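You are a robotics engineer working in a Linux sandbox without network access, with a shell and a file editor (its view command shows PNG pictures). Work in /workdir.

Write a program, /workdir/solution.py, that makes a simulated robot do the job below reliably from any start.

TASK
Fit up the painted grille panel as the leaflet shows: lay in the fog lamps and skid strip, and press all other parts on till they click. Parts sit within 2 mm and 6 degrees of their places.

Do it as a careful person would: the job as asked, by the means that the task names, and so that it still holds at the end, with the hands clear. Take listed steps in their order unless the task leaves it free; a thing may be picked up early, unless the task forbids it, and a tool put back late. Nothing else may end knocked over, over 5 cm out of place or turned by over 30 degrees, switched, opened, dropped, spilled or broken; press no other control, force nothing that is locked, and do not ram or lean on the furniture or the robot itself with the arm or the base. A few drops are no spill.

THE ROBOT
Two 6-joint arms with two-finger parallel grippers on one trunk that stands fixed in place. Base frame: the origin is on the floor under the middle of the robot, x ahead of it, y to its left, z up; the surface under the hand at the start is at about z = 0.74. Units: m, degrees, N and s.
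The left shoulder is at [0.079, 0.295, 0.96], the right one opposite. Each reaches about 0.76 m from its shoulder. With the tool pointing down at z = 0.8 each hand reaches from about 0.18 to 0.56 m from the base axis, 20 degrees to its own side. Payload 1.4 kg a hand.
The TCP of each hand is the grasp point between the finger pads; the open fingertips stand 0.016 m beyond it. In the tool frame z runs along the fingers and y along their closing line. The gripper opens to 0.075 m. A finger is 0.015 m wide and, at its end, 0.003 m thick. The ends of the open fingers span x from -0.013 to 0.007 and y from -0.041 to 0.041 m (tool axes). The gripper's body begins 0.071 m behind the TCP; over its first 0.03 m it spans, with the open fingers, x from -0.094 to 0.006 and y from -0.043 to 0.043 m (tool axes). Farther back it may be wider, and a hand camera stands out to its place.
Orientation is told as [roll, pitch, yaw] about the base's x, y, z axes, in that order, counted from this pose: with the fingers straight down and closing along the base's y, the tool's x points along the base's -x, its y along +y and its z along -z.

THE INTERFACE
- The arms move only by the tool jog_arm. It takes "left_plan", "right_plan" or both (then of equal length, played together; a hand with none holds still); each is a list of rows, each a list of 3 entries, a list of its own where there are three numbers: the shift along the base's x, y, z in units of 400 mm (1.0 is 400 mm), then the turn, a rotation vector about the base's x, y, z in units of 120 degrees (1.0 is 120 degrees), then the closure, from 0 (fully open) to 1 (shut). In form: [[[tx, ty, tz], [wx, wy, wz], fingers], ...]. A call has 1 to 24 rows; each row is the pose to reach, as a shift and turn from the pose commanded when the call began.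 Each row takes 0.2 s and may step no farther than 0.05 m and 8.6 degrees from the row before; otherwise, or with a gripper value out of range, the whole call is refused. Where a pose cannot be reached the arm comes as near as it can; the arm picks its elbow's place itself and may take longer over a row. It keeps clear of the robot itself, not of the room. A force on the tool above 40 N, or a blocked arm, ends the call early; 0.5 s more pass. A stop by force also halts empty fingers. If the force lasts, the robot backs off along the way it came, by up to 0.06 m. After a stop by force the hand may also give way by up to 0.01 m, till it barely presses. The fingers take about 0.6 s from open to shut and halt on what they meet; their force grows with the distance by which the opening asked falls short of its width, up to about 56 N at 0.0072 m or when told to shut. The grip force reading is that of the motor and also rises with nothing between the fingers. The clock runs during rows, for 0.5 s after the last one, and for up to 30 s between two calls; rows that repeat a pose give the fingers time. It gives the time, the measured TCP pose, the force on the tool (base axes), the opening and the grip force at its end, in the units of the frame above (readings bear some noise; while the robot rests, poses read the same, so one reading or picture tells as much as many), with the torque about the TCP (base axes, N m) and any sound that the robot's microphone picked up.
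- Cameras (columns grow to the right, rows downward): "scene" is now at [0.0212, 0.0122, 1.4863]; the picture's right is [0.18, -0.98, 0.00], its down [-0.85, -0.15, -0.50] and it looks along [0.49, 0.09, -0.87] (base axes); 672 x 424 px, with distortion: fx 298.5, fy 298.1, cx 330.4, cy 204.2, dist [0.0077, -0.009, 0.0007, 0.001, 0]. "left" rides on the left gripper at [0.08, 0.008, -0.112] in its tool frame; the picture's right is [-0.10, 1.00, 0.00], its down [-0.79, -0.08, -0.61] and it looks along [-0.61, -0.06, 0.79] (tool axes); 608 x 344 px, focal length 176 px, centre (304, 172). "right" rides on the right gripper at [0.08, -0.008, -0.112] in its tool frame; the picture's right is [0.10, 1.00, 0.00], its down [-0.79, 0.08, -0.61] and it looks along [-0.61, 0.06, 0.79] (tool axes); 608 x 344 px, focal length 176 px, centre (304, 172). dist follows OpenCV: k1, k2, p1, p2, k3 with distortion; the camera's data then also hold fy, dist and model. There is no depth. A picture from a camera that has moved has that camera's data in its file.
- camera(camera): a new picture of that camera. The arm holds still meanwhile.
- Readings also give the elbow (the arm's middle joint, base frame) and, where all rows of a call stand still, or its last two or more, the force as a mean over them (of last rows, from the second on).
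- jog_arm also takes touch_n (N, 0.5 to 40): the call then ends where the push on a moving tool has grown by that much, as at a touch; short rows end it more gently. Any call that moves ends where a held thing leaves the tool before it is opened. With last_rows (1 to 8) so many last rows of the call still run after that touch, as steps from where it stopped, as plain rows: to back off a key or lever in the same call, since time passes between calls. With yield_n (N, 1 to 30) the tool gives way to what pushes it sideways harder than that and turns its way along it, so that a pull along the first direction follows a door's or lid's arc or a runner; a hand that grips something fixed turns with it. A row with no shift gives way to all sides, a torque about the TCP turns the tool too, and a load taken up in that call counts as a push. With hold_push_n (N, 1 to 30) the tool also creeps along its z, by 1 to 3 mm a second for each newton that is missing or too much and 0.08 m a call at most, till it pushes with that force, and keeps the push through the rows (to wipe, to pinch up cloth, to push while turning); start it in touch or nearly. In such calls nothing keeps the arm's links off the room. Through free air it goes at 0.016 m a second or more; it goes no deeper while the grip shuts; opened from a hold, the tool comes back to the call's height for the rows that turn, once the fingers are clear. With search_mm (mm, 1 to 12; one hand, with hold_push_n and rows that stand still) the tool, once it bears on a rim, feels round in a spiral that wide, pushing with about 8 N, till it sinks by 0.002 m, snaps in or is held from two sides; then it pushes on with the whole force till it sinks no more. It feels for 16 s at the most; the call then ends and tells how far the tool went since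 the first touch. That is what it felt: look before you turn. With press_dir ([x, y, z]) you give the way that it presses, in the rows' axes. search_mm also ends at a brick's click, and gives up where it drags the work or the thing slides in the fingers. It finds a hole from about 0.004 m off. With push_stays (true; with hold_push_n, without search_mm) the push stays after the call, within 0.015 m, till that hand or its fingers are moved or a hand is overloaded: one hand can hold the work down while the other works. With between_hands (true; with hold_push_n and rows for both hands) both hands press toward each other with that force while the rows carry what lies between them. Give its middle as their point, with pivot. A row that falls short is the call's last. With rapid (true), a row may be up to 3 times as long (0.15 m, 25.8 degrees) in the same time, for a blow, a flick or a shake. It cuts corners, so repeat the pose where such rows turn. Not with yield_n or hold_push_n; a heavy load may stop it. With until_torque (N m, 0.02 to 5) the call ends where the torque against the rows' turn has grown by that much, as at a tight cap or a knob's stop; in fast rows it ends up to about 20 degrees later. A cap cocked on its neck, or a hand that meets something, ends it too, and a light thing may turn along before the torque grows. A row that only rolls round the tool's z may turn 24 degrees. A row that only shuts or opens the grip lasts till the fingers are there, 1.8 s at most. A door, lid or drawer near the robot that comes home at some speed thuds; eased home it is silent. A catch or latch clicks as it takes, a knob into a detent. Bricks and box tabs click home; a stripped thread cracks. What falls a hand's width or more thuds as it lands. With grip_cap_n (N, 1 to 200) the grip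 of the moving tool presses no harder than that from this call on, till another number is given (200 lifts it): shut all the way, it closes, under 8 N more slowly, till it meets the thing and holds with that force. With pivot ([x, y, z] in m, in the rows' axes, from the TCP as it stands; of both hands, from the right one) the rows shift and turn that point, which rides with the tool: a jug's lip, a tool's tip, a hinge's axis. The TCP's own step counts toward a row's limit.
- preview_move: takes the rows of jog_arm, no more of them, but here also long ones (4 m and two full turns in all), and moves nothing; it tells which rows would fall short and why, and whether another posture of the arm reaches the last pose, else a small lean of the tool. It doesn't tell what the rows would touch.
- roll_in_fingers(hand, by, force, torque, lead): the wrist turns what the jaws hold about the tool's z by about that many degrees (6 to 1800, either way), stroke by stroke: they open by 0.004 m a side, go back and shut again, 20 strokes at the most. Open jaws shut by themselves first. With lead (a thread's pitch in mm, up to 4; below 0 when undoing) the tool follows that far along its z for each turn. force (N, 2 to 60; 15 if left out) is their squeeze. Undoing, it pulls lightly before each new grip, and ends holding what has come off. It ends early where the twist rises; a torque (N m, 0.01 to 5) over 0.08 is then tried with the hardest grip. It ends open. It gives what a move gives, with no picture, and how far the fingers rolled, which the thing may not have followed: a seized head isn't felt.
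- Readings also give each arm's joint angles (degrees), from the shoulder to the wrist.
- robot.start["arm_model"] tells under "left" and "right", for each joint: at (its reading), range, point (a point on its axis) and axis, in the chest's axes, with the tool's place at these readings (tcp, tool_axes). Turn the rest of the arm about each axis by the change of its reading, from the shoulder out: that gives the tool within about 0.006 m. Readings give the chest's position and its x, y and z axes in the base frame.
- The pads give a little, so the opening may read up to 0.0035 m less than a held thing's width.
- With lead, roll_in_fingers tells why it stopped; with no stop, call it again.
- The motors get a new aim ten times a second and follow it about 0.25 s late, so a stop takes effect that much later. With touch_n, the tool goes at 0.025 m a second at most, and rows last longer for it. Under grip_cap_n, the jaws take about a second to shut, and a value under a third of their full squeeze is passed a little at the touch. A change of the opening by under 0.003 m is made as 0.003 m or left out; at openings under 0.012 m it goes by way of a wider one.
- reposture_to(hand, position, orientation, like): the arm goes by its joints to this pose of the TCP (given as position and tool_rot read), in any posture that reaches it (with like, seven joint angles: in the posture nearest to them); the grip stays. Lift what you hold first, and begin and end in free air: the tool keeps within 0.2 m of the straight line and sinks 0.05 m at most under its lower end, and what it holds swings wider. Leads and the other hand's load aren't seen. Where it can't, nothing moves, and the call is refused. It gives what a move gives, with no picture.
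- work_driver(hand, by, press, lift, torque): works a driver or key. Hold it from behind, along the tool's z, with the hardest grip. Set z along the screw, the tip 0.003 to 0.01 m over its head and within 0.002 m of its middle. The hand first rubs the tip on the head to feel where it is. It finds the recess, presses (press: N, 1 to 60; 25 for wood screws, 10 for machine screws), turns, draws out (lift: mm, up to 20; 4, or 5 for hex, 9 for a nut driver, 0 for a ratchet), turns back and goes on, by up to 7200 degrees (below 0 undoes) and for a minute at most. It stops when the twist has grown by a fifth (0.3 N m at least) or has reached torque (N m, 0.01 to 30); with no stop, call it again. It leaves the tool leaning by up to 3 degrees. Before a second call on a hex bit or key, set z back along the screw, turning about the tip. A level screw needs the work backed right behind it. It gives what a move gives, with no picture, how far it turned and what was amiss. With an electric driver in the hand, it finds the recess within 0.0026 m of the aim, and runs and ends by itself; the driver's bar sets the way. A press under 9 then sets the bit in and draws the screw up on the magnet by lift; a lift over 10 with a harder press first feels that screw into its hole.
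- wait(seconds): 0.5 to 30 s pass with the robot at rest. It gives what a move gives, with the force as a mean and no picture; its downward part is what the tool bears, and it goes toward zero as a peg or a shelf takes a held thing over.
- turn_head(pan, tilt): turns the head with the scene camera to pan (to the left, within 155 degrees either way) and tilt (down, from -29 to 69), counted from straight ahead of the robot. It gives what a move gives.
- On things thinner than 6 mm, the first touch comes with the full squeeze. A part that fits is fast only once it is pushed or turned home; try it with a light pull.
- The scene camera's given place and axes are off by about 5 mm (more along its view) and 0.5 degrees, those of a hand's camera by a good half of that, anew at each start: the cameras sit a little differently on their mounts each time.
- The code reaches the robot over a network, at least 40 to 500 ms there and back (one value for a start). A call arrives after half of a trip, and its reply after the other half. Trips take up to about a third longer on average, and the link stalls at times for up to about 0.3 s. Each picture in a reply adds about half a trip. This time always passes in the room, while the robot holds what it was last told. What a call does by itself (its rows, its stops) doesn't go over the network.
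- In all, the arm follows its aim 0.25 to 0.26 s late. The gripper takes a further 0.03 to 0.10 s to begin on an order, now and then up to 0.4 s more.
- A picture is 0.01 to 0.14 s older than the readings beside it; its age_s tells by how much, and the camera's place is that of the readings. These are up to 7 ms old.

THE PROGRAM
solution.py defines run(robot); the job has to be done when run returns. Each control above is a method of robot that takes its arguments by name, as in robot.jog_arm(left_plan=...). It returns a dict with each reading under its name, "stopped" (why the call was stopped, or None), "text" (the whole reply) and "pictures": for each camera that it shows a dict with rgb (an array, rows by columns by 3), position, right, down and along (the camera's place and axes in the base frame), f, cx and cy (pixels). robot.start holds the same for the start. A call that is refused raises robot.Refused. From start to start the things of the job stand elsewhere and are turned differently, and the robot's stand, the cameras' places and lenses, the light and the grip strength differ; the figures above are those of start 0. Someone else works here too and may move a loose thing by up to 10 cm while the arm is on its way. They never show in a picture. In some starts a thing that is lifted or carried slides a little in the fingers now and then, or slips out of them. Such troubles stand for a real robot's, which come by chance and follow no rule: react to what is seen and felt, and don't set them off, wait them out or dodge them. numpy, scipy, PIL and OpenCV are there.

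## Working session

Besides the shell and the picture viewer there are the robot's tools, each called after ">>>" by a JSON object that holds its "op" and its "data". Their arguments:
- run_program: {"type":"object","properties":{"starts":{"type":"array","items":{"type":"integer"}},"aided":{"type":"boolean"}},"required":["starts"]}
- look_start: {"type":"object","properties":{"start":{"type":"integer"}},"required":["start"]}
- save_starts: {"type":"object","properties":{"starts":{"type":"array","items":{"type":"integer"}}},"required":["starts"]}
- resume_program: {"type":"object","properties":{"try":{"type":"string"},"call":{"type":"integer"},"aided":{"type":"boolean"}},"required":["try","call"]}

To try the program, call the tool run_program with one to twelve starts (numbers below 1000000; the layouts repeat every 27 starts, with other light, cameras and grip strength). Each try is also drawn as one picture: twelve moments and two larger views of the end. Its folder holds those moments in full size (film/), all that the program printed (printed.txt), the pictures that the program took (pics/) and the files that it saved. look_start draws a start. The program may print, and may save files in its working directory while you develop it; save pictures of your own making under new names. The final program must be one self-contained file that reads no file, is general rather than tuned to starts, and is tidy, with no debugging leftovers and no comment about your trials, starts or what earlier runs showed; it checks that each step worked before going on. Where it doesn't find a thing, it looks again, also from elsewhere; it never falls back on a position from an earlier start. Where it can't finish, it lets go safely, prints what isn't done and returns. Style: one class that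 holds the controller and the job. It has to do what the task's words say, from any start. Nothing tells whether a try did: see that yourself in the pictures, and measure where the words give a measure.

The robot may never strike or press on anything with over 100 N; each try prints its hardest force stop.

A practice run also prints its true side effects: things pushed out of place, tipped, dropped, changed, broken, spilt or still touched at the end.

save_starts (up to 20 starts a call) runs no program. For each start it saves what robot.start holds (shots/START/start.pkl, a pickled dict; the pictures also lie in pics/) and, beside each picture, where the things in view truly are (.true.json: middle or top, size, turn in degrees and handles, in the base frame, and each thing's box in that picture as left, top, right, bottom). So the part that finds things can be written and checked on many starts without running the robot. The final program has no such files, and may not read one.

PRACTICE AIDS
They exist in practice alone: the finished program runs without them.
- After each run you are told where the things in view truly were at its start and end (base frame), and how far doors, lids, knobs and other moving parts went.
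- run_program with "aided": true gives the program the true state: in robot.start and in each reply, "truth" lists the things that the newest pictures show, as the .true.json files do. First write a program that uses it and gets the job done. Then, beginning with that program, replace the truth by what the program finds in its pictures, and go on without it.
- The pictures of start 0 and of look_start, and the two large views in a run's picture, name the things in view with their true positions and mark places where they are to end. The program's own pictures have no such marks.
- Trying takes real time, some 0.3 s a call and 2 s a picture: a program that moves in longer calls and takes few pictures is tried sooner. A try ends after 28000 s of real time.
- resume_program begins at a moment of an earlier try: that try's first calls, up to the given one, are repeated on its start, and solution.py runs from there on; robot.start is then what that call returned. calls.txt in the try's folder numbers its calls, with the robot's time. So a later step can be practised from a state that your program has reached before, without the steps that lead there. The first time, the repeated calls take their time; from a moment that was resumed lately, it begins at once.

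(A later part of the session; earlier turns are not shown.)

```bash
cd /workdir && sed -n 1,370p src/f_job.py
```

```text
PARKED = {"left": shift(0.12, 0.56, 1.0) @ turn("z", 70 * DEG) @ FINGERS_DOWN,
          "right": shift(0.12, -0.56, 1.0) @ turn("z", -70 * DEG) @ FINGERS_DOWN}
HEAD_TURNS = [(0, 60), (-12, 55), (12, 64)]
EMPTY_GAP = 2 * MM
TIP_GIVE = 0.5 * MM
GRIP_SIGMA = [0.6, 0.3, 0.55, 0.5, 0.7, 0.7]
DIP_SPREAD = np.array([0.5, 1.6, 0]) * MM  # the jaws centre a part, so it is mostly off across their closing line
STIR_FORCES = np.array([(sideways * np.cos(angle), sideways * np.sin(angle), -3)
                        for angle, sideways in enumerate([0, *np.linspace(0.7, 1.7, 19), 0.8, 0])])


class GrilleFitter:
    """The controller and the job. A step that fails raises RuntimeError and is tried again from a fresh look."""

    def __init__(self, robot):
        self.robot = robot
        self.arms = [SimpleNamespace(name=name, belief=new_belief(STATE_SIGMA), joints=np.zeros(6), play=0.0, moves=0,
                                     opening=WIDEST, held=None, parked=False) for name in SHOULDER]
        self.ground, self.table = np.zeros(MAP_SIZE, np.float32), np.zeros(MAP_SIZE, bool)
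        self.unseen, self.room = np.ones(MAP_SIZE), make_room([], self.ground, self.table, [])
        self.panel, self.head_error, self.doubted, self.attempt = None, None, None, ("head", shift())
        self.sightings, self.loose, self.fitted, self.blocks, self.failures, self.clicks = [], [], [], [], [], 0
        self.block_moved = False
        self.note(robot.start)
        for arm in self.arms:
            arm.belief.mean[GIVE], arm.command = GIVE_MEAN, arm.reading
            arm.mount = inverse(arm.reading) @ read_picture(robot.start["pictures"][arm.name]).pose

    # Moving

    def call(self, control, **arguments):
        """Uses one of the robot's controls, and counts the parts that are heard to click home or come off."""
        try:
            reply = getattr(self.robot, control)(**arguments)
        except self.robot.Refused as refusal:
            raise RuntimeError(f"{control} was refused ({refusal})") from None
        self.clicks += len(re.findall(r"\bsnap\b", reply["text"])) - len(re.findall(r"\bpop\b", reply["text"]))
        return reply

    def note(self, reply):
        for arm in self.arms:
            reading = shift(*reply[arm.name + "_position"])
            reading[:3, :3] = Rotation.from_euler("xyz", reply[arm.name + "_tool_rot"], degrees=True).as_matrix()
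            self.follow(arm, reading @ FINGERS_DOWN)
            arm.gap, arm.force = reply[arm.name + "_gripper_width"], np.array(reply[arm.name + "_wrist_force"])

    def follow(self, arm, reading):
        joints = backward(inverse(SHOULDER[arm.name]) @ reading)
        step = joints - arm.joints
        arm.reading, arm.joints, arm.play = reading, joints, np.clip(arm.play - step[0] / GIVE_MEAN[0], -1, 1)
        keep = np.exp(-norm(step) / 0.6 - min(10 * norm(step), 0.03))
        stretched = 1 + max(50 - joints[2] / DEG, 0) / 8
        loosen(arm.belief, LOCAL, LOCAL_SIGMA * stretched * np.sqrt(1 - keep**2), keep)

    def tool(self, arm, states=None):
        return true_tool(arm, arm.belief.mean if states is None else states, arm.joints)

    def command(self, arm, poses):
        rows = [[(step[:3] / 0.4).tolist(), (step[3:] / DEG / 120).tolist(), float(max(1 - arm.opening / WIDEST, 0))]
                for step in difference(np.array(poses), arm.command)]
        reply = self.call("jog_arm", **{arm.name + "_plan": rows})
        self.note(reply)
        arm.parked, arm.command = False, poses[-1]
        return reply

    def jog(self, arm, goals, speed):
        """Commands a list of poses; raises if the arm is stopped on the way."""
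        poses = [arm.command]
        for goal in goals:
            step = to_vector(inverse(poses[-1]) @ goal)
            count = int(max(5 * norm(step[:3]) / speed, norm(step[3:]) / (8 * DEG))) + 1
            poses += list(poses[-1] @ to_pose(np.outer(np.arange(1, count + 1) / count, step)))
        for first in range(1, len(poses), 24):
            reply = self.command(arm, poses[first:first + 24])
            if "robot's body" in reply["text"]:
                self.command(arm, [shift(0.025, 0, 0.02) @ arm.command] * 3)
            if reply["stopped"] or "out of reach" in reply["text"]:
                arm.command, arm.moves = arm.reading, 0
                raise RuntimeError(f"the {arm.name} arm was held up ({reply['stopped'] or 'out of reach'})")

    def steer(self, arm, waypoints, speed):
        """Goes through joint readings, leading each joint by its friction. Returns how far off the tool ends."""
        lead = np.clip(backward(inverse(SHOULDER[arm.name]) @ arm.command) - arm.joints, -FRICTION, FRICTION)
        waypoints, commands = limited(waypoints), []
        for last, joints in zip([arm.joints, *waypoints], waypoints):
            sliding = FRICTION * np.sign(joints - last)
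            lead = sliding + (lead - sliding) * np.exp(-np.abs(joints - last) / (0.15 * DEG))
            commands.append(SHOULDER[arm.name] @ forward(joints + lead))
        commands = np.array(commands + commands[-1:] * 2)
        cramped = np.maximum(4 * MM - platform_gap(apply(commands, whole_hand(arm.gap))), 0)
        self.jog(arm, shift(x=cramped) @ commands, speed)
        return difference(arm.reading, SHOULDER[arm.name] @ forward(waypoints[-1]))

    def go(self, arm, *tools, speed=0.06):
        """Takes the tool along straight lines through poses in the room. Returns how far off it ends."""
        route = [self.tool(arm)]
        for tool in tools:
            step = to_vector(inverse(route[-1]) @ tool)
            count = int(6 * norm(step[:3]) / speed) + 1
            route += list(route[-1] @ to_pose(np.outer(np.arange(1, count + 1) / count, step)))
        return self.steer(arm, joints_for(arm, np.array(route[1:])), 0.2)[:3]

    def settle(self, arm, tool, tolerance):
        """Goes to a pose more exactly than friction allows in one move. The longer that takes, the less it asks for."""
        lead, error = np.zeros(3), difference(self.tool(arm), tool)[:3]
        for step in range(12):
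            if norm(error) < tolerance * max(step / 3.5, 1):
                break
            error = self.go(arm, shift(*lead) @ tool) + lead
            lead = np.clip(lead - 0.6 * np.clip(error, -4 * MM, 4 * MM), -10 * MM, 10 * MM)

    def set_jaws(self, arm, opening):
        arm.opening = opening
        self.jog(arm, [arm.command] * 5, 0.2)

    def rise(self, arm, height):
        self.go(arm, shift(z=height) @ self.tool(arm))

    def touch_down(self, arm, tool):
        """Lowers the tool a little past a pose, and farther if need be, until something bears it."""
        for beyond in (6 * MM, 11 * MM, 17 * MM, 24 * MM):
            if self.go(arm, backed_off(tool, -beyond), speed=0.025)[2] > 3.2 * MM:
                return
        raise RuntimeError(f"the {arm.name} hand met nothing on its way down")

    def press(self, arm):
        """Bears straight down, harder each time, until there is a click. Then eases off the same way."""
        rest, clicks = arm.joints, self.clicks
        give = yielding(rest)[2]
        most = 0.21 / norm((forward(rest - give) - forward(rest))[:3, 3])
        for force in np.unique(np.minimum([12, 19, 24, 28, 31], most)):
            aim = arm.joints - force * give
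            self.jog(arm, [SHOULDER[arm.name] @ forward(aim)] * 3, 0.08)
            if self.clicks > clicks or norm(arm.force) > 30:
                break
        self.jog(arm, SHOULDER[arm.name] @ forward(np.linspace(aim, rest, 5)), 0.12)

    def travel(self, arm, tool):
        for other in self.arms:
            if other is not arm:
                self.park(other)
        self.attempt = arm.name, tool
        self.cross(arm, joints_for(arm, tool))

    def park(self, arm):
        if not arm.parked:
            self.cross(arm, backward(inverse(SHOULDER[arm.name]) @ PARKED[arm.name]))
            arm.parked = True

    def cross(self, arm, goal):
        """Up, across and down to a posture, drawing the arm in or out if something tall stands in the way."""
        count = int(np.abs((goal - arm.joints) * [1.5, 1, 1, 1, 1, 1]).max() / (6 * DEG)) + 2
        direct = true_tool(arm, arm.belief.mean, np.linspace(arm.joints, goal, count))
        points = whole_hand(arm.gap)
        if arm.held:
            points = np.vstack([points, apply(self.in_hand(arm), arm.held.kind.shape.points[::5])])
        inward = unit((SHOULDER[arm.name] - direct)[:, :2, 3])
        inward *= np.minimum(3 * np.sin(np.linspace(0, np.pi, count)), 1)[:, None]
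        routes = []
        for pull in (0, -0.04, 0.04, -0.08, 0.08, -0.14, 0.14, 0.2) if count > 3 else (0,):
            route = shift(*(pull * inward).T) @ direct
            level = (route[:, 2, 3] - clearance(self.room.coarse, apply(route, points))).max() + 0.02
            route[:, 2, 3] = np.maximum(route[:, 2, 3], min(level, 0.87))
            joints = limited(joints_for(arm, route))
            swept = apply(true_tool(arm, arm.belief.mean, joints), points)
            cramped, blocked = np.maximum(0.015 - platform_gap(swept), 0), clearance(self.room.coarse, swept) < 0
            routes.append((abs(pull) + np.sum(20 * cramped + blocked), joints))
        joints = min(routes, key=lambda entry: entry[0])[1]
        descent = joints[-1] + np.outer([0, 0, 0.1, 0.5, 1], goal - joints[-1])
        error = self.steer(arm, np.vstack([joints[:1], joints, descent]), 0.12 if arm.held else 0.22)
        # The robot doesn't tell which pose it was last commanded; moves through free air show it.
        arm.moves += 1
        arm.command = nudged(arm.command, arm.command[:3, 3], error / min(arm.moves, 6))

    # Seeing

    def take_picture(self, camera):
        return read_picture(self.call("camera", camera=camera)["pictures"][camera])

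    def hand_bodies(self, arm):
        return [(FINGERS[side], shift(y=side * arm.gap / 2)) for side in FINGERS] + [(PALM, shift())]

    def fixed_bodies(self):
        return [(PANEL, self.panel)] + bodies_of(self.fitted)

    def camera(self, arm, states):
        return self.tool(arm, states) @ arm.mount @ to_pose(states[..., MOUNT])

    def in_view(self, arm, leaving_out):
        """The bodies that may hide something from a hand's camera, in its frame."""
        if arm.held:
            arm.held.pose = self.part_pose(arm)
        parts = without(self.fitted + self.loose + [arm.held], [None, *leaving_out])
        bodies = moved(self.tool(arm), self.hand_bodies(arm)) + bodies_of(parts)
        return moved(inverse(self.camera(arm, arm.belief.mean)), bodies)

    def look(self, arm, doubted=None):
        """Takes a picture with a hand's camera and learns from the panel in it where the hand truly is."""
        picture = self.take_picture(arm.name)
        self.follow(arm, picture.pose @ inverse(arm.mount))
        marks = [part for part in without(self.fitted, [doubted]) if WOOD not in part.kind.shape.colours]
        least_share = 0.5
        for doubt, least_length in ((0, 30), (0.25, 90)):
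            belief = deepcopy(arm.belief)
            for block in (OFFSETS, BASE):
                loosen(belief, block, doubt * STATE_SIGMA[block], 1)
            fit = trace(picture, belief, lambda states: inverse(self.camera(arm, states)),
                        [(PANEL, self.panel)] + bodies_of(marks), self.in_view(arm, marks))
            picture.placed = (fit.share > least_share and fit.length > least_length
                              and fit.surprise < min(3 + fit.length / 60, 14 * fit.share - 4))
            if picture.placed:
                arm.belief = fit
                break
            least_share = np.clip(fit.share + 0.25, 0.6, 0.75)
        picture.pose = self.camera(arm, arm.belief.mean)
        return picture

    def attend(self, arm, pose, about, sigma):
        """Starts a new estimate of the pose of a part: in the room or, if it is held, in the tool's frame."""
        arm.focus = pose, about
        loosen(arm.belief, PART, np.multiply(sigma, [MM, MM, MM, DEG, DEG, DEG]))

    def in_hand(self, arm, states=None):
        return nudged(*arm.focus, (arm.belief.mean if states is None else states)[..., PART])

    def part_pose(self, arm, states=None):
        return self.tool(arm, states) @ self.in_hand(arm, states) if arm.held else self.in_hand(arm, states)

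    def sight(self, arm, part):
        """Learns from a new picture where the attended part is against the hand. Returns whether it may be there."""
        picture = self.look(arm, part)
        others = self.in_view(arm, [part]) + [(PANEL, inverse(picture.pose) @ self.panel)]
        fit = trace(picture, arm.belief, lambda states: inverse(self.camera(arm, states)) @ self.part_pose(arm, states),
                    [(part.kind.shape, shift())], others)
        if fit.share > 0.4 and fit.surprise < 8 * fit.share:
            arm.belief = fit
        part.pose = self.part_pose(arm)
        if part.kind in SLATS and lengthwise_error(picture, part, others) > 8 * MM:
            return False
        return fit.share > 0.35 or fit.length <= 10 * fit.share

    def calibrate(self, arm):
        """Finds the hand's camera against its fingers, then the arm's errors from views of the panel."""
        side = np.sign(SHOULDER[arm.name][1, 3])
        centre = apply(self.panel, [-0.1 * side, -0.03, 0])
        centre[0] = min(centre[0], 0.45)
        bearing = heading(centre - SHOULDER[arm.name][:3, 3])
        self.travel(arm, shift(0.4, 0.42 * side, 0.86) @ turn("y", 10 * DEG) @ FINGERS_DOWN)
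        for opening in (WIDEST, 0.025):
            self.set_jaws(arm, opening)
            fit = trace(self.take_picture(arm.name), arm.belief,
                        lambda states: inverse(arm.mount @ to_pose(states[..., MOUNT])), self.hand_bodies(arm), [])
            if fit.share > 0.5:
                arm.belief = fit
        placed = 0
        for yaw, pitch, height in ((0, -10, 0.11), (70, -10, 0.08), (30, -32, 0.08), (-40, -5, 0.08), (0, 0, 0.13)):
            self.travel(arm, shift(*centre) @ shift(z=height) @ turn("z", bearing + side * yaw * DEG)
                        @ turn("y", pitch * DEG) @ FINGERS_DOWN)
            placed += self.look(arm).placed
            if placed == 4:
                break
        if placed < 2:
            raise RuntimeError(f"the {arm.name} hand's camera doesn't find the panel")

    def take_stock(self, leaving_out=None):
        """Decides which sighting is which part, and maps all that may be in the way."""
        self.loose = identify(self.sightings, [kind for kind in LEAFLET for _ in self.open_seats(kind)])
        strays = [matches[0] for matches in others_than(self.sightings, self.loose) if matches[0].worth > 0.3]
        bodies = self.fixed_bodies() + bodies_of(without(self.blocks + self.loose + strays, [leaving_out]))
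        self.room = make_room(bodies, self.ground, self.table, self.failures)

    def notice(self, picture, hiding=()):
        """Brings the sightings up to date with a picture."""
        view = lay_out(picture, [*self.fixed_bodies(), (PLATFORM, shift()), *hiding])
        view.bulky = set_aside_bulky(view)
        view.present &= ~grown(self.ground > 0, 6 * MM)
        found = find_things(view, [kind for kind in LEAFLET if self.open_seats(kind)])
        self.sightings, self.blocks = merge_sightings(self.sightings, found, view), find_block(view) or self.blocks
        self.unseen *= np.where(view.scanned, np.where(grown(view.present, 0.015), 0.4, 0.04), 1)
        self.take_stock()
        return view

    def survey(self):
        """Looks over the table from the head, with both arms out of the way."""
        for arm in self.arms:
            self.park(arm)
        pan, tilt = HEAD_TURNS[len(self.failures) % len(HEAD_TURNS)]
        self.call("turn_head", pan=pan, tilt=tilt)
        picture = self.take_picture("scene")
        if self.panel is None:
            self.panel, self.head_error = find_panel(picture)
        picture.pose, self.unseen[:], self.ground[:] = picture.pose @ self.head_error, 1, 0
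        view = self.notice(picture)
        self.ground, self.table = np.float32((TABLE_Z + 0.25) * view.bulky), ~grown(~view.table, 0.02)
        self.take_stock()

    def view_spots(self, spots, weights, arms, doubted=()):
        """Takes a hand's camera over some spots. Doubted parts count only if they are seen anew."""
        self.sightings = others_than(self.sightings, doubted)
        self.take_stock()
        arm, tool = plan_view(arms, self.room, spots, weights)
        self.travel(arm, tool)
        return self.notice(self.look(arm), moved(self.tool(arm), self.hand_bodies(arm)))

    def missing(self, kind):
        """Whether a kind is still to be found. A slat's length is only sure once all slats are told apart."""
        return any(self.open_seats(other) and not of_kind(self.loose, other)
                   for other in (SLATS if kind in SLATS else [kind]))

    def look_for(self, kind):
        """Looks with the hands' cameras wherever the table has been seen least, until a part of a kind turns up."""
        spots = MAP_POINTS[::8, ::8]
        for _ in range(3 if of_kind(self.loose, kind) else 10):
            likely = (grown(self.table, 0.07) & (self.room.coarse < TABLE_Z + MM))[::8, ::8]
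            likely &= (reach_to(spots) < LONGEST_REACH) & (spots[..., 0] > 0.16)
            self.view_spots(spots[likely], self.unseen[::8, ::8][likely], self.arms)
            if not self.missing(kind):
                return

    # Handling

    def choose(self, parts, stopover=None):
        """Plans the next carry for whichever of some like parts and whichever of their seats go together best."""
        options = []
        for part in parts:
            self.take_stock(part)
            options += [(plan_carry(self.arms, self.room, part, seat, stopover=False), seat)
                        for seat in self.open_seats(part.kind)]
        plan, seat = min(options, key=lambda option: (option[0].cost, option[0].reach))
        self.take_stock(plan.part)
        # Half-hidden slats may be mistaken for one another, so one of them is first laid out in the open.
        unsure = [kind for kind in SLATS
                  if self.open_seats(kind) and not any(part.whole for part in of_kind(self.loose, kind))]
        return plan_carry(self.arms, self.room, plan.part, seat, plan.part.kind in unsure[1:] or stopover)

    def single_out(self, kind, fetched=None):
        """Finds a part of a kind, makes sure of it from close by, and returns the plan for it.

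        fetched: an earlier sighting of the very part that is wanted, if it is only to be brought nearer.
        """
        surveyed = False
        for _ in range(7):
            if (self.missing(kind) or fetched and len(of_kind(self.loose, kind)) < len(kind.seats)) and not surveyed:
                self.survey()
                surveyed = True
            if self.missing(kind):
                self.look_for(kind)
            parts = of_kind(self.loose, kind)
            if not parts:
                break
            plan = self.choose([nearest(parts, fetched)] if fetched else parts)
            extent = np.array([max(kind.length, kind.width), kind.width, 0]) / 2 + 0.02
            spots = apply(shift(*middle(plan.part)[:2], TABLE_Z + 0.01) @ turn("z", heading(plan.part.pose[:, 0])),
                          [extent * (x, y, 0) for x in (-1, -0.5, 0, 0.5, 1) for y in (-1, 0, 1)])
            arms = [plan.arm] if plan.cost < 200 else self.arms
            view = self.view_spots(spots, np.ones(len(spots)), arms, [plan.part])
            seen = [part for part in of_kind(self.loose, kind)
                    if part.eye is view.eye and (part.whole or norm(middle(part) - middle(plan.part)) < 8 * MM)]
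            if seen:
                return self.choose([nearest(seen, plan.part)], bool(fetched) or None)
            self.failures.append(self.attempt)
        raise RuntimeError(f"no {kind.name} is in sight")

    def awkward(self, plan):
        """Whether a grip is too far off, slants badly, or has no room. Small round caps spring out of a scant grip."""
        grasp = plan.part.pose @ plan.approach
        limit = 120 if plan.part.kind in (SENSOR, TOWING_COVER) and not plan.part.tilt else 400
        return (plan.cost > limit or abs(grasp[2, 1]) > 0.37
```

```bash
cd /workdir && sed -n 370,730p src/f_job.py; cat src/z_run.py
```

```text
        return (plan.cost > limit or abs(grasp[2, 1]) > 0.37
                or clearance(self.room.fine, apply(grasp, finger_points(plan.width + 2 * MM))) < 0)

    def shove(self, part, arm, route):
        self.set_jaws(arm, 0)
        self.take_stock()
        self.travel(arm, shift(z=0.03) @ route[0])
        self.look(arm)
        for height in (0.02, 0):
            self.settle(arm, shift(z=height) @ route[0], 1.5 * MM)
        self.go(arm, *route[1:], speed=0.03)
        part.pose = route[2] @ inverse(route[1]) @ part.pose
        clear = route[0] @ inverse(route[1]) @ route[2]
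        self.go(arm, shift(z=3 * MM) @ clear, shift(z=0.03) @ clear)

    def make_way(self, plan):
        """Slides the block a little aside if it hems a part in, or else an awkward part. Returns whether it did."""
        for block in self.blocks:
            if not self.block_moved and plan.cost > 150 and beside(block, [plan.part]):
                self.take_stock(block)
                shove = plan_shove(self.arms, self.room, block, *ways_apart(block, beside(block, self.loose)))
                if shove:
                    self.block_moved = True
                    self.shove(block, *shove)
                    return True
        self.take_stock(plan.part)
        if plan.part.kind.length < 0.1 and self.awkward(plan):
            shove = plan_shove(self.arms, self.room, plan.part, *ways_to_ease(self.arms, self.room, plan.part))
            if shove:
                self.shove(plan.part, *shove)
                return True
        return False

    def get_at(self, kind, fetched=None):
        """Returns the plan for a part, after making way for the fingers if it is awkward to grip where it lies."""
        plan = self.single_out(kind, fetched)
        for _ in range(4):
            if not self.make_way(plan):
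                break
            plan = self.single_out(kind, fetched and plan.part)
        if np.isinf(plan.cost):
            raise RuntimeError(f"the {kind.name} is out of reach")
        return plan

    def astride(self, plan):
        """The pose in which the open fingers stand round a part. If they slant, the lower one gets more room."""
        grasp = plan.part.pose @ plan.approach
        return grasp @ shift(y=-4 * MM * grasp[2, 1])

    def hover(self, plan, height):
        """The pose over a part from which the fingers come down round it."""
        grasp = self.astride(plan)
        return backed_off(grasp, height - clearance(self.room.coarse, apply(grasp, fingertips(plan.width + 6 * MM))))

    def sidestep(self, plan):
        """Where a wall leaves a finger no room to come down, lowers the hand farther out and then closes up."""
        arm, grasp, top = plan.arm, self.astride(plan), apply(plan.part.pose, plan.part.kind.shape.corners)[:, 2].max()
        low = backed_off(grasp, top + 5 * MM - lowest(grasp, fingertips(arm.gap)))
        steps = np.array([0, 2, -2, 4, -4, 6, -6, 8, -8, 10, -10]) * MM
        fingers = apply(low @ shift(y=steps), finger_points(arm.gap + 6 * MM))
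        step = steps[np.argmax(clearance(self.room.fine, fingers) > 0)]
        if step:
            self.go(arm, self.hover(plan, 0.004) @ shift(y=step), *low @ shift(y=[step, -0.4 * step]), speed=0.02)

    def feel_table(self, arm, floor):
        """Touches the table to learn the hand's height. Returns whether it got down to it."""
        self.touch_down(arm, floor)
        tips = whole_hand(arm.gap)
        tip = tips[apply(self.tool(arm), tips)[:, 2].argmin()]
        fit = adjust(arm.belief, lambda states: apply(self.tool(arm, states), tip)[:, 2:] + TIP_GIVE - TABLE_Z,
                     sigma=0.4 * MM)
        roomy = clearance(self.room.fine, apply(floor, finger_points(arm.gap + 8 * MM) * [1.3, 1, 1])) > 0
        reached = fit.surprise < 3.5 or roomy and lowest(self.tool(arm), tips) < TABLE_Z + 7 * MM
        if reached:
            arm.belief = fit
        return reached

    def straddle(self, plan):
        """Lowers the open fingers round a part and, where the hand has room for it, feels the table with them."""
        arm, part, drift = plan.arm, plan.part, np.zeros(2)
        for _ in range(3):
            if not self.sight(arm, part) and self.doubted != len(self.fitted):
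                self.doubted = len(self.fitted)  # once is enough: chrome may show no outline from here
                raise RuntimeError(f"the {part.kind.name} isn't where it was seen")
            grasp = self.astride(plan)
            floor = shift(*-drift) @ backed_off(grasp, TABLE_Z - lowest(grasp, whole_hand(arm.gap)))
            self.settle(arm, shift(*-drift) @ self.hover(plan, 0.004), (arm.gap - plan.width) / 5)
            self.sidestep(plan)
            if clearance(self.room.coarse, apply(floor, HAND_POINTS)) < 0.9 * HEADROOM:
                self.settle(arm, backed_off(grasp, max(floor[2, 3] - grasp[2, 3], 0)), 1.3 * MM)
            elif self.feel_table(arm, floor):
                loosen(arm.belief, PART, [2.5 * MM, 2.5 * MM, 0, 0, 0, 0], 1)
                self.sight(arm, part)
            short = difference(self.tool(arm), grasp)[2]
            if short < 3 * MM:
                return
            drift += 0.5 * difference(self.tool(arm), backed_off(grasp, short))[:2]
            self.go(arm, self.hover(plan, 0.01))
        raise RuntimeError(f"the fingers don't get round the {part.kind.name}")

    def pick(self, plan):
        arm, part, kind = plan.arm, plan.part, plan.part.kind
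        low = shift(z=-0.01) @ part.pose @ plan.approach
        spares = [spare for spare in (9 * MM, 12 * MM, 16 * MM)
                  if clearance(self.room.fine, apply(low, finger_points(plan.width + spare + 4 * MM))) > 0]
        self.set_jaws(arm, plan.width + max(spares, default=6 * MM))
        self.take_stock()
        self.travel(arm, self.hover(plan, 0.011))
        yaw_doubt = 8 if part.tilt else 0.3 / kind.length if kind.length else 0
        self.attend(arm, part.pose, middle(part), [3.5, 3.5, 0, 0, 0, yaw_doubt])
        self.straddle(plan)
        grasp = aim = part.pose @ plan.approach
        if plan.seat is None:  # a grip that falls short may flick the part out of reach
            deeper = min(lowest(grasp, fingertips(plan.width)) - TABLE_Z, 4 * MM)
            aim = shift(*grasp[:3, 2] * [4 * MM, 4 * MM, deeper]) @ grasp
        lift = max(TABLE_Z + MM - lowest(aim, fingertips(arm.gap)), 0)  # fingers that drag on the table don't line up
        self.settle(arm, shift(z=lift) @ aim, 1.3 * MM)
        if lift > 2 * MM:
            self.rise(arm, -lift)
        self.set_jaws(arm, 0)
        if arm.gap < EMPTY_GAP or abs(arm.gap + MM - plan.width) > (1.8 * MM if plan.seat is not None else 0.025):
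            raise RuntimeError(f"the fingers missed the {kind.name}")
        slip = to_vector(shift(*-PAD) @ inverse(self.tool(arm)) @ grasp @ shift(*PAD)) * [1, 0, 1, 0, 1, 0]
        if plan.seat is None:  # slanting jaws tip what they grip
            upright = self.tool(arm)[2, :3]
            slip[3:] += 0.6 * upright[1] * np.cross([0, 1, 0], upright)
        arm.held, self.sightings = part, others_than(self.sightings, [part])
        self.take_stock()
        self.attend(arm, nudged(inverse(plan.grip), PAD, slip), PAD, GRIP_SIGMA)
        if plan.seat is not None:
            self.sight(arm, part)
        arm.taken_from = self.part_pose(arm)
        self.rise(arm, 0.015)

    def check_grip(self, arm):
        """Makes sure that the part is still held, and looks where the hand is. Returns whether the panel was seen."""
        if arm.gap < EMPTY_GAP:
            raise RuntimeError(f"the {arm.held.kind.name} slipped out of the fingers")
        return self.look(arm).placed

    def holding_at(self, arm, pose, height=0.0):
        return shift(z=height) @ pose @ inverse(self.in_hand(arm))

    def let_go(self, arm):
        arm.held = None
        self.set_jaws(arm, arm.gap + 0.009)
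        self.rise(arm, 0.035)

    def put_down(self, arm, pose):
        part = arm.held
        self.travel(arm, self.holding_at(arm, pose, 0.02))
        self.check_grip(arm)
        self.touch_down(arm, self.holding_at(arm, pose))
        self.rise(arm, 0.5 * MM)
        part.pose = shift(*difference(self.part_pose(arm), pose)[:2]) @ pose
        self.let_go(arm)
        self.sightings.append([part])
        self.take_stock()

    def dip(self, arm, pose):
        """Sets the held part down at a pose, stirs it round lightly and bears down. Returns how far off it is."""
        kind = arm.held.kind
        heights = kind.stub + np.array([4, 3, -2]) * MM
        lift = max(heights[0] - difference(self.part_pose(arm), pose)[2], 0)
        self.go(arm, shift(z=lift) @ self.tool(arm), *self.holding_at(arm, pose, heights), speed=0.035)
        rim = joints_for(arm, self.holding_at(arm, pose, heights[-1]))
        give = yielding(rim, self.in_hand(arm)[:3, 3])
        push = max((16 if kind in SLATS else 11) * MM / (give[2] ** 2 @ STIFFNESS), 4)
        self.steer(arm, rim + np.vstack([STIR_FORCES, np.linspace(STIR_FORCES[-1], [0, 0, -push], 3)]) @ give, 0.2)
        self.check_grip(arm)
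        return difference(self.part_pose(arm), pose)

    def slide_in(self, arm, pose):
        """Slides the held strip to and fro, and ends where it lies lower. Returns whether its recess stops it."""
        places = [to_vector(inverse(pose) @ self.part_pose(arm))]
        for along in np.copysign(1, places[0][4]) * np.array([0.02, -0.024, 0.02, -0.02]):
            self.go(arm, *[self.holding_at(arm, pose @ shift(x), -6 * MM) for x in (0, along)])
            self.check_grip(arm)
            places.append(to_vector(inverse(pose) @ self.part_pose(arm)))
            slid, _, risen = (places[-1] - places[-2])[:3]
            if len(places) > 2 and abs(slid) < 9 * MM and risen < MM:
                return True
        return False

    def sink_in(self, arm, pose, lenience):
        """Pushes a held part that has begun to go in on down. Returns whether it is then in its seat."""
        kind, first = arm.held.kind, difference(self.part_pose(arm), pose)
        if first[2] > 0.9 * kind.stub or kind is SKID_STRIP and not self.slide_in(arm, pose):
            return False
        self.go(arm, shift(z=-difference(self.part_pose(arm), pose)[2] - 2 * MM) @ self.tool(arm), speed=0.035)
        self.check_grip(arm)
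        if kind is SKID_STRIP:
            return out_of_line(kind, self.part_pose(arm), pose) < 3.3 * MM * lenience
        errors = np.array([first, difference(self.part_pose(arm), pose)])
        deep = errors[:, 2].min() < 0.35 * kind.stub * lenience
        centred = np.abs(errors[:, :2] @ unit(self.tool(arm)[:2, 1])).max() < 2.2 * MM * lenience
        return deep and centred and norm(errors[1, :2]) < 6.5 * MM

    def insert(self, plan):
        """Dips the held part at its seat, and at points round it, until it sinks in."""
        arm, kind, clicks = plan.arm, plan.part.kind, self.clicks
        self.travel(arm, self.holding_at(arm, plan.end, kind.stub + 0.016))
        self.check_grip(arm)
        self.go(arm, self.holding_at(arm, plan.end, kind.stub + 0.005))
        if not self.check_grip(arm):
            raise RuntimeError(f"the seat of the {kind.name} isn't in sight")
        drift = 0.3 * difference(self.part_pose(arm), plan.end) * [1, 1, 0, 0, 0, 1]
        closing, unloaded = turn("z", heading(self.tool(arm)[:, 1])), arm.belief
        for dip in range(14):
            arm.belief = deepcopy(unloaded)
            aim = shift(*apply(closing, DIP_SPREAD * dip**0.5 * turn("z", 2.4 * dip)[:3, 1])) @ plan.end
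            error = self.dip(arm, nudged(aim, aim[:3, 3], -drift))
            drift += 0.2 * error * [1, 1, 0, 0, 0, 1] / max(norm(error[:2]) / (4 * MM), 1)
            if self.sink_in(arm, plan.end, 1 + 0.05 * dip) or self.clicks > clicks:
                return
        raise RuntimeError(f"the {kind.name} doesn't go in")

    def click_due(self):
        return self.clicks < sum(part.kind.clicks for part in self.fitted)

    def push_home(self, part):
        if not self.click_due():
            return
        opening = 0.047 if part.kind is LAMP_RING else 0.0
        self.take_stock()
        arm, tool = plan_press(self.arms, self.room, part, opening)
        self.set_jaws(arm, opening)
        self.travel(arm, shift(z=0.014) @ tool)
        self.look(arm)
        self.settle(arm, shift(z=0.009) @ tool, 2 * MM)
        self.touch_down(arm, tool)
        self.press(arm)
        self.rise(arm, 0.02)

    def is_home(self, plan, lenience):
        """Whether the last part has clicked or, if it is the strip, is seen to lie in its recess."""
        arm, part = plan.arm, plan.part
        if part.kind is not SKID_STRIP:
            return not self.click_due()
        self.attend(arm, plan.seat, middle(part), [2, 2.5, 1.5, 0, 0, 0.6])
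        seen = self.sight(arm, part)
        error, part.pose = out_of_line(part.kind, part.pose, plan.seat), plan.seat
        return seen and error < 2.3 * MM * lenience

    def take_back(self, plan):
        """Grips the last part again, where it was let go or else where it sits when it is home."""
        arm = plan.arm
        for grasp in (plan.left_at, plan.end @ plan.grip):
            self.set_jaws(arm, plan.width + 0.011)
            self.travel(arm, shift(z=0.025) @ grasp)
            self.look(arm, plan.part)
            for height in (0.015, 0):
                self.settle(arm, shift(z=height) @ grasp, 1.3 * MM)
            self.set_jaws(arm, 0)
            if arm.gap > EMPTY_GAP:
                break
        arm.held = self.fitted.pop()
        self.attend(arm, inverse(plan.grip), PAD, GRIP_SIGMA)
        self.take_stock()

    # The job

    def open_seats(self, kind):
        taken = [part.pose for part in of_kind(self.fitted, kind)]
        return [seat for seat in self.panel @ kind.seats if not any(np.allclose(seat, pose) for pose in taken)]

    def far_parts(self):
        """The parts that will be hard to get at once the panel is fitted up. Some may be hidden behind it."""
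        for side in (-1, 1):
            spots = apply(self.panel, [(side * x, y, TABLE_Z - PANEL_Z)
                                       for x in np.linspace(0, 0.24, 9) for y in (0.13, 0.15)])
            self.view_spots(spots, np.ones(len(spots)), self.arms)
        seated = [(kind.shape, seat) for kind in LEAFLET for seat in self.open_seats(kind)]
        room = make_room(self.fixed_bodies() + seated, self.ground, self.table, [])
        return [part for part in self.loose if trouble_to_grip(self.arms, room, part, part.pose[None]) > 110]

    def fetch(self, part):
        plan = self.get_at(part.kind, part)
        self.pick(plan)
        self.put_down(plan.arm, plan.end)

    def lay_in(self, kind):
        """Takes one part of a kind to a seat, putting it down for a better grip on the way if need be."""
        for _ in range(4):
            plan = self.get_at(kind)
            self.pick(plan)
            if plan.seat is not None:
                self.insert(plan)
                plan.part.pose, plan.left_at, plan.arm.held = plan.seat, self.tool(plan.arm), None
                self.fitted.append(plan.part)
                return plan
            self.put_down(plan.arm, plan.end)
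        raise RuntimeError(f"the {kind.name} can't be gripped as its seat needs")

    def free_hands(self):
        for arm in self.arms:
            if arm.held and arm.gap > EMPTY_GAP:
                self.rise(arm, 0.03)
                self.put_down(arm, arm.taken_from)
            elif not arm.parked:
                self.let_go(arm)
        self.take_stock()

    def report(self, trouble):
        """Tells of a mishap, and keeps the pose that led to it so that the next plan avoids it."""
        print(f"Trouble: {trouble}.")
        self.failures.append(self.attempt)

    def persist(self, step, *arguments):
        """Does a step, trying again in another way after each mishap."""
        for attempt in range(6):
            try:
                if attempt:
                    self.free_hands()
                return step(*arguments)
            except (RuntimeError, ValueError) as trouble:
                self.report(trouble)
        raise RuntimeError("too many mishaps")

    def fit(self, kind):
        """Lays a part in and presses it home. One that isn't home then is taken out and laid in anew."""
        for lenience in (1, 1.4, 1.8):
            plan = self.persist(self.lay_in, kind)
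            self.persist(self.free_hands)
            self.persist(self.push_home, plan.part)
            if self.persist(self.is_home, plan, lenience):
                return
            self.report(f"the {kind.name} isn't home")
            self.persist(self.take_back, plan)
            self.persist(self.free_hands)
        raise RuntimeError(f"the {kind.name} doesn't go home")

    def run(self):
        try:
            self.persist(self.survey)
            for arm in self.arms:
                self.persist(self.calibrate, arm)
            for part in self.persist(self.far_parts):
                try:
                    self.persist(self.fetch, part)
                except RuntimeError:
                    self.persist(self.free_hands)
            for kind in LEAFLET:
                for _ in kind.seats:
                    self.fit(kind)
        except RuntimeError:
            self.persist(self.free_hands)
            names = [kind.name for kind in LEAFLET for _ in kind.seats]
            print("Not done:", ", ".join(names[len(self.fitted) - self.click_due():]))
        for arm in self.arms:
            self.persist(self.park, arm)


def run(robot):
    try:
        GrilleFitter(robot).run()
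    except RuntimeError:
        print("Not done: the hands couldn't be taken clear.")
```

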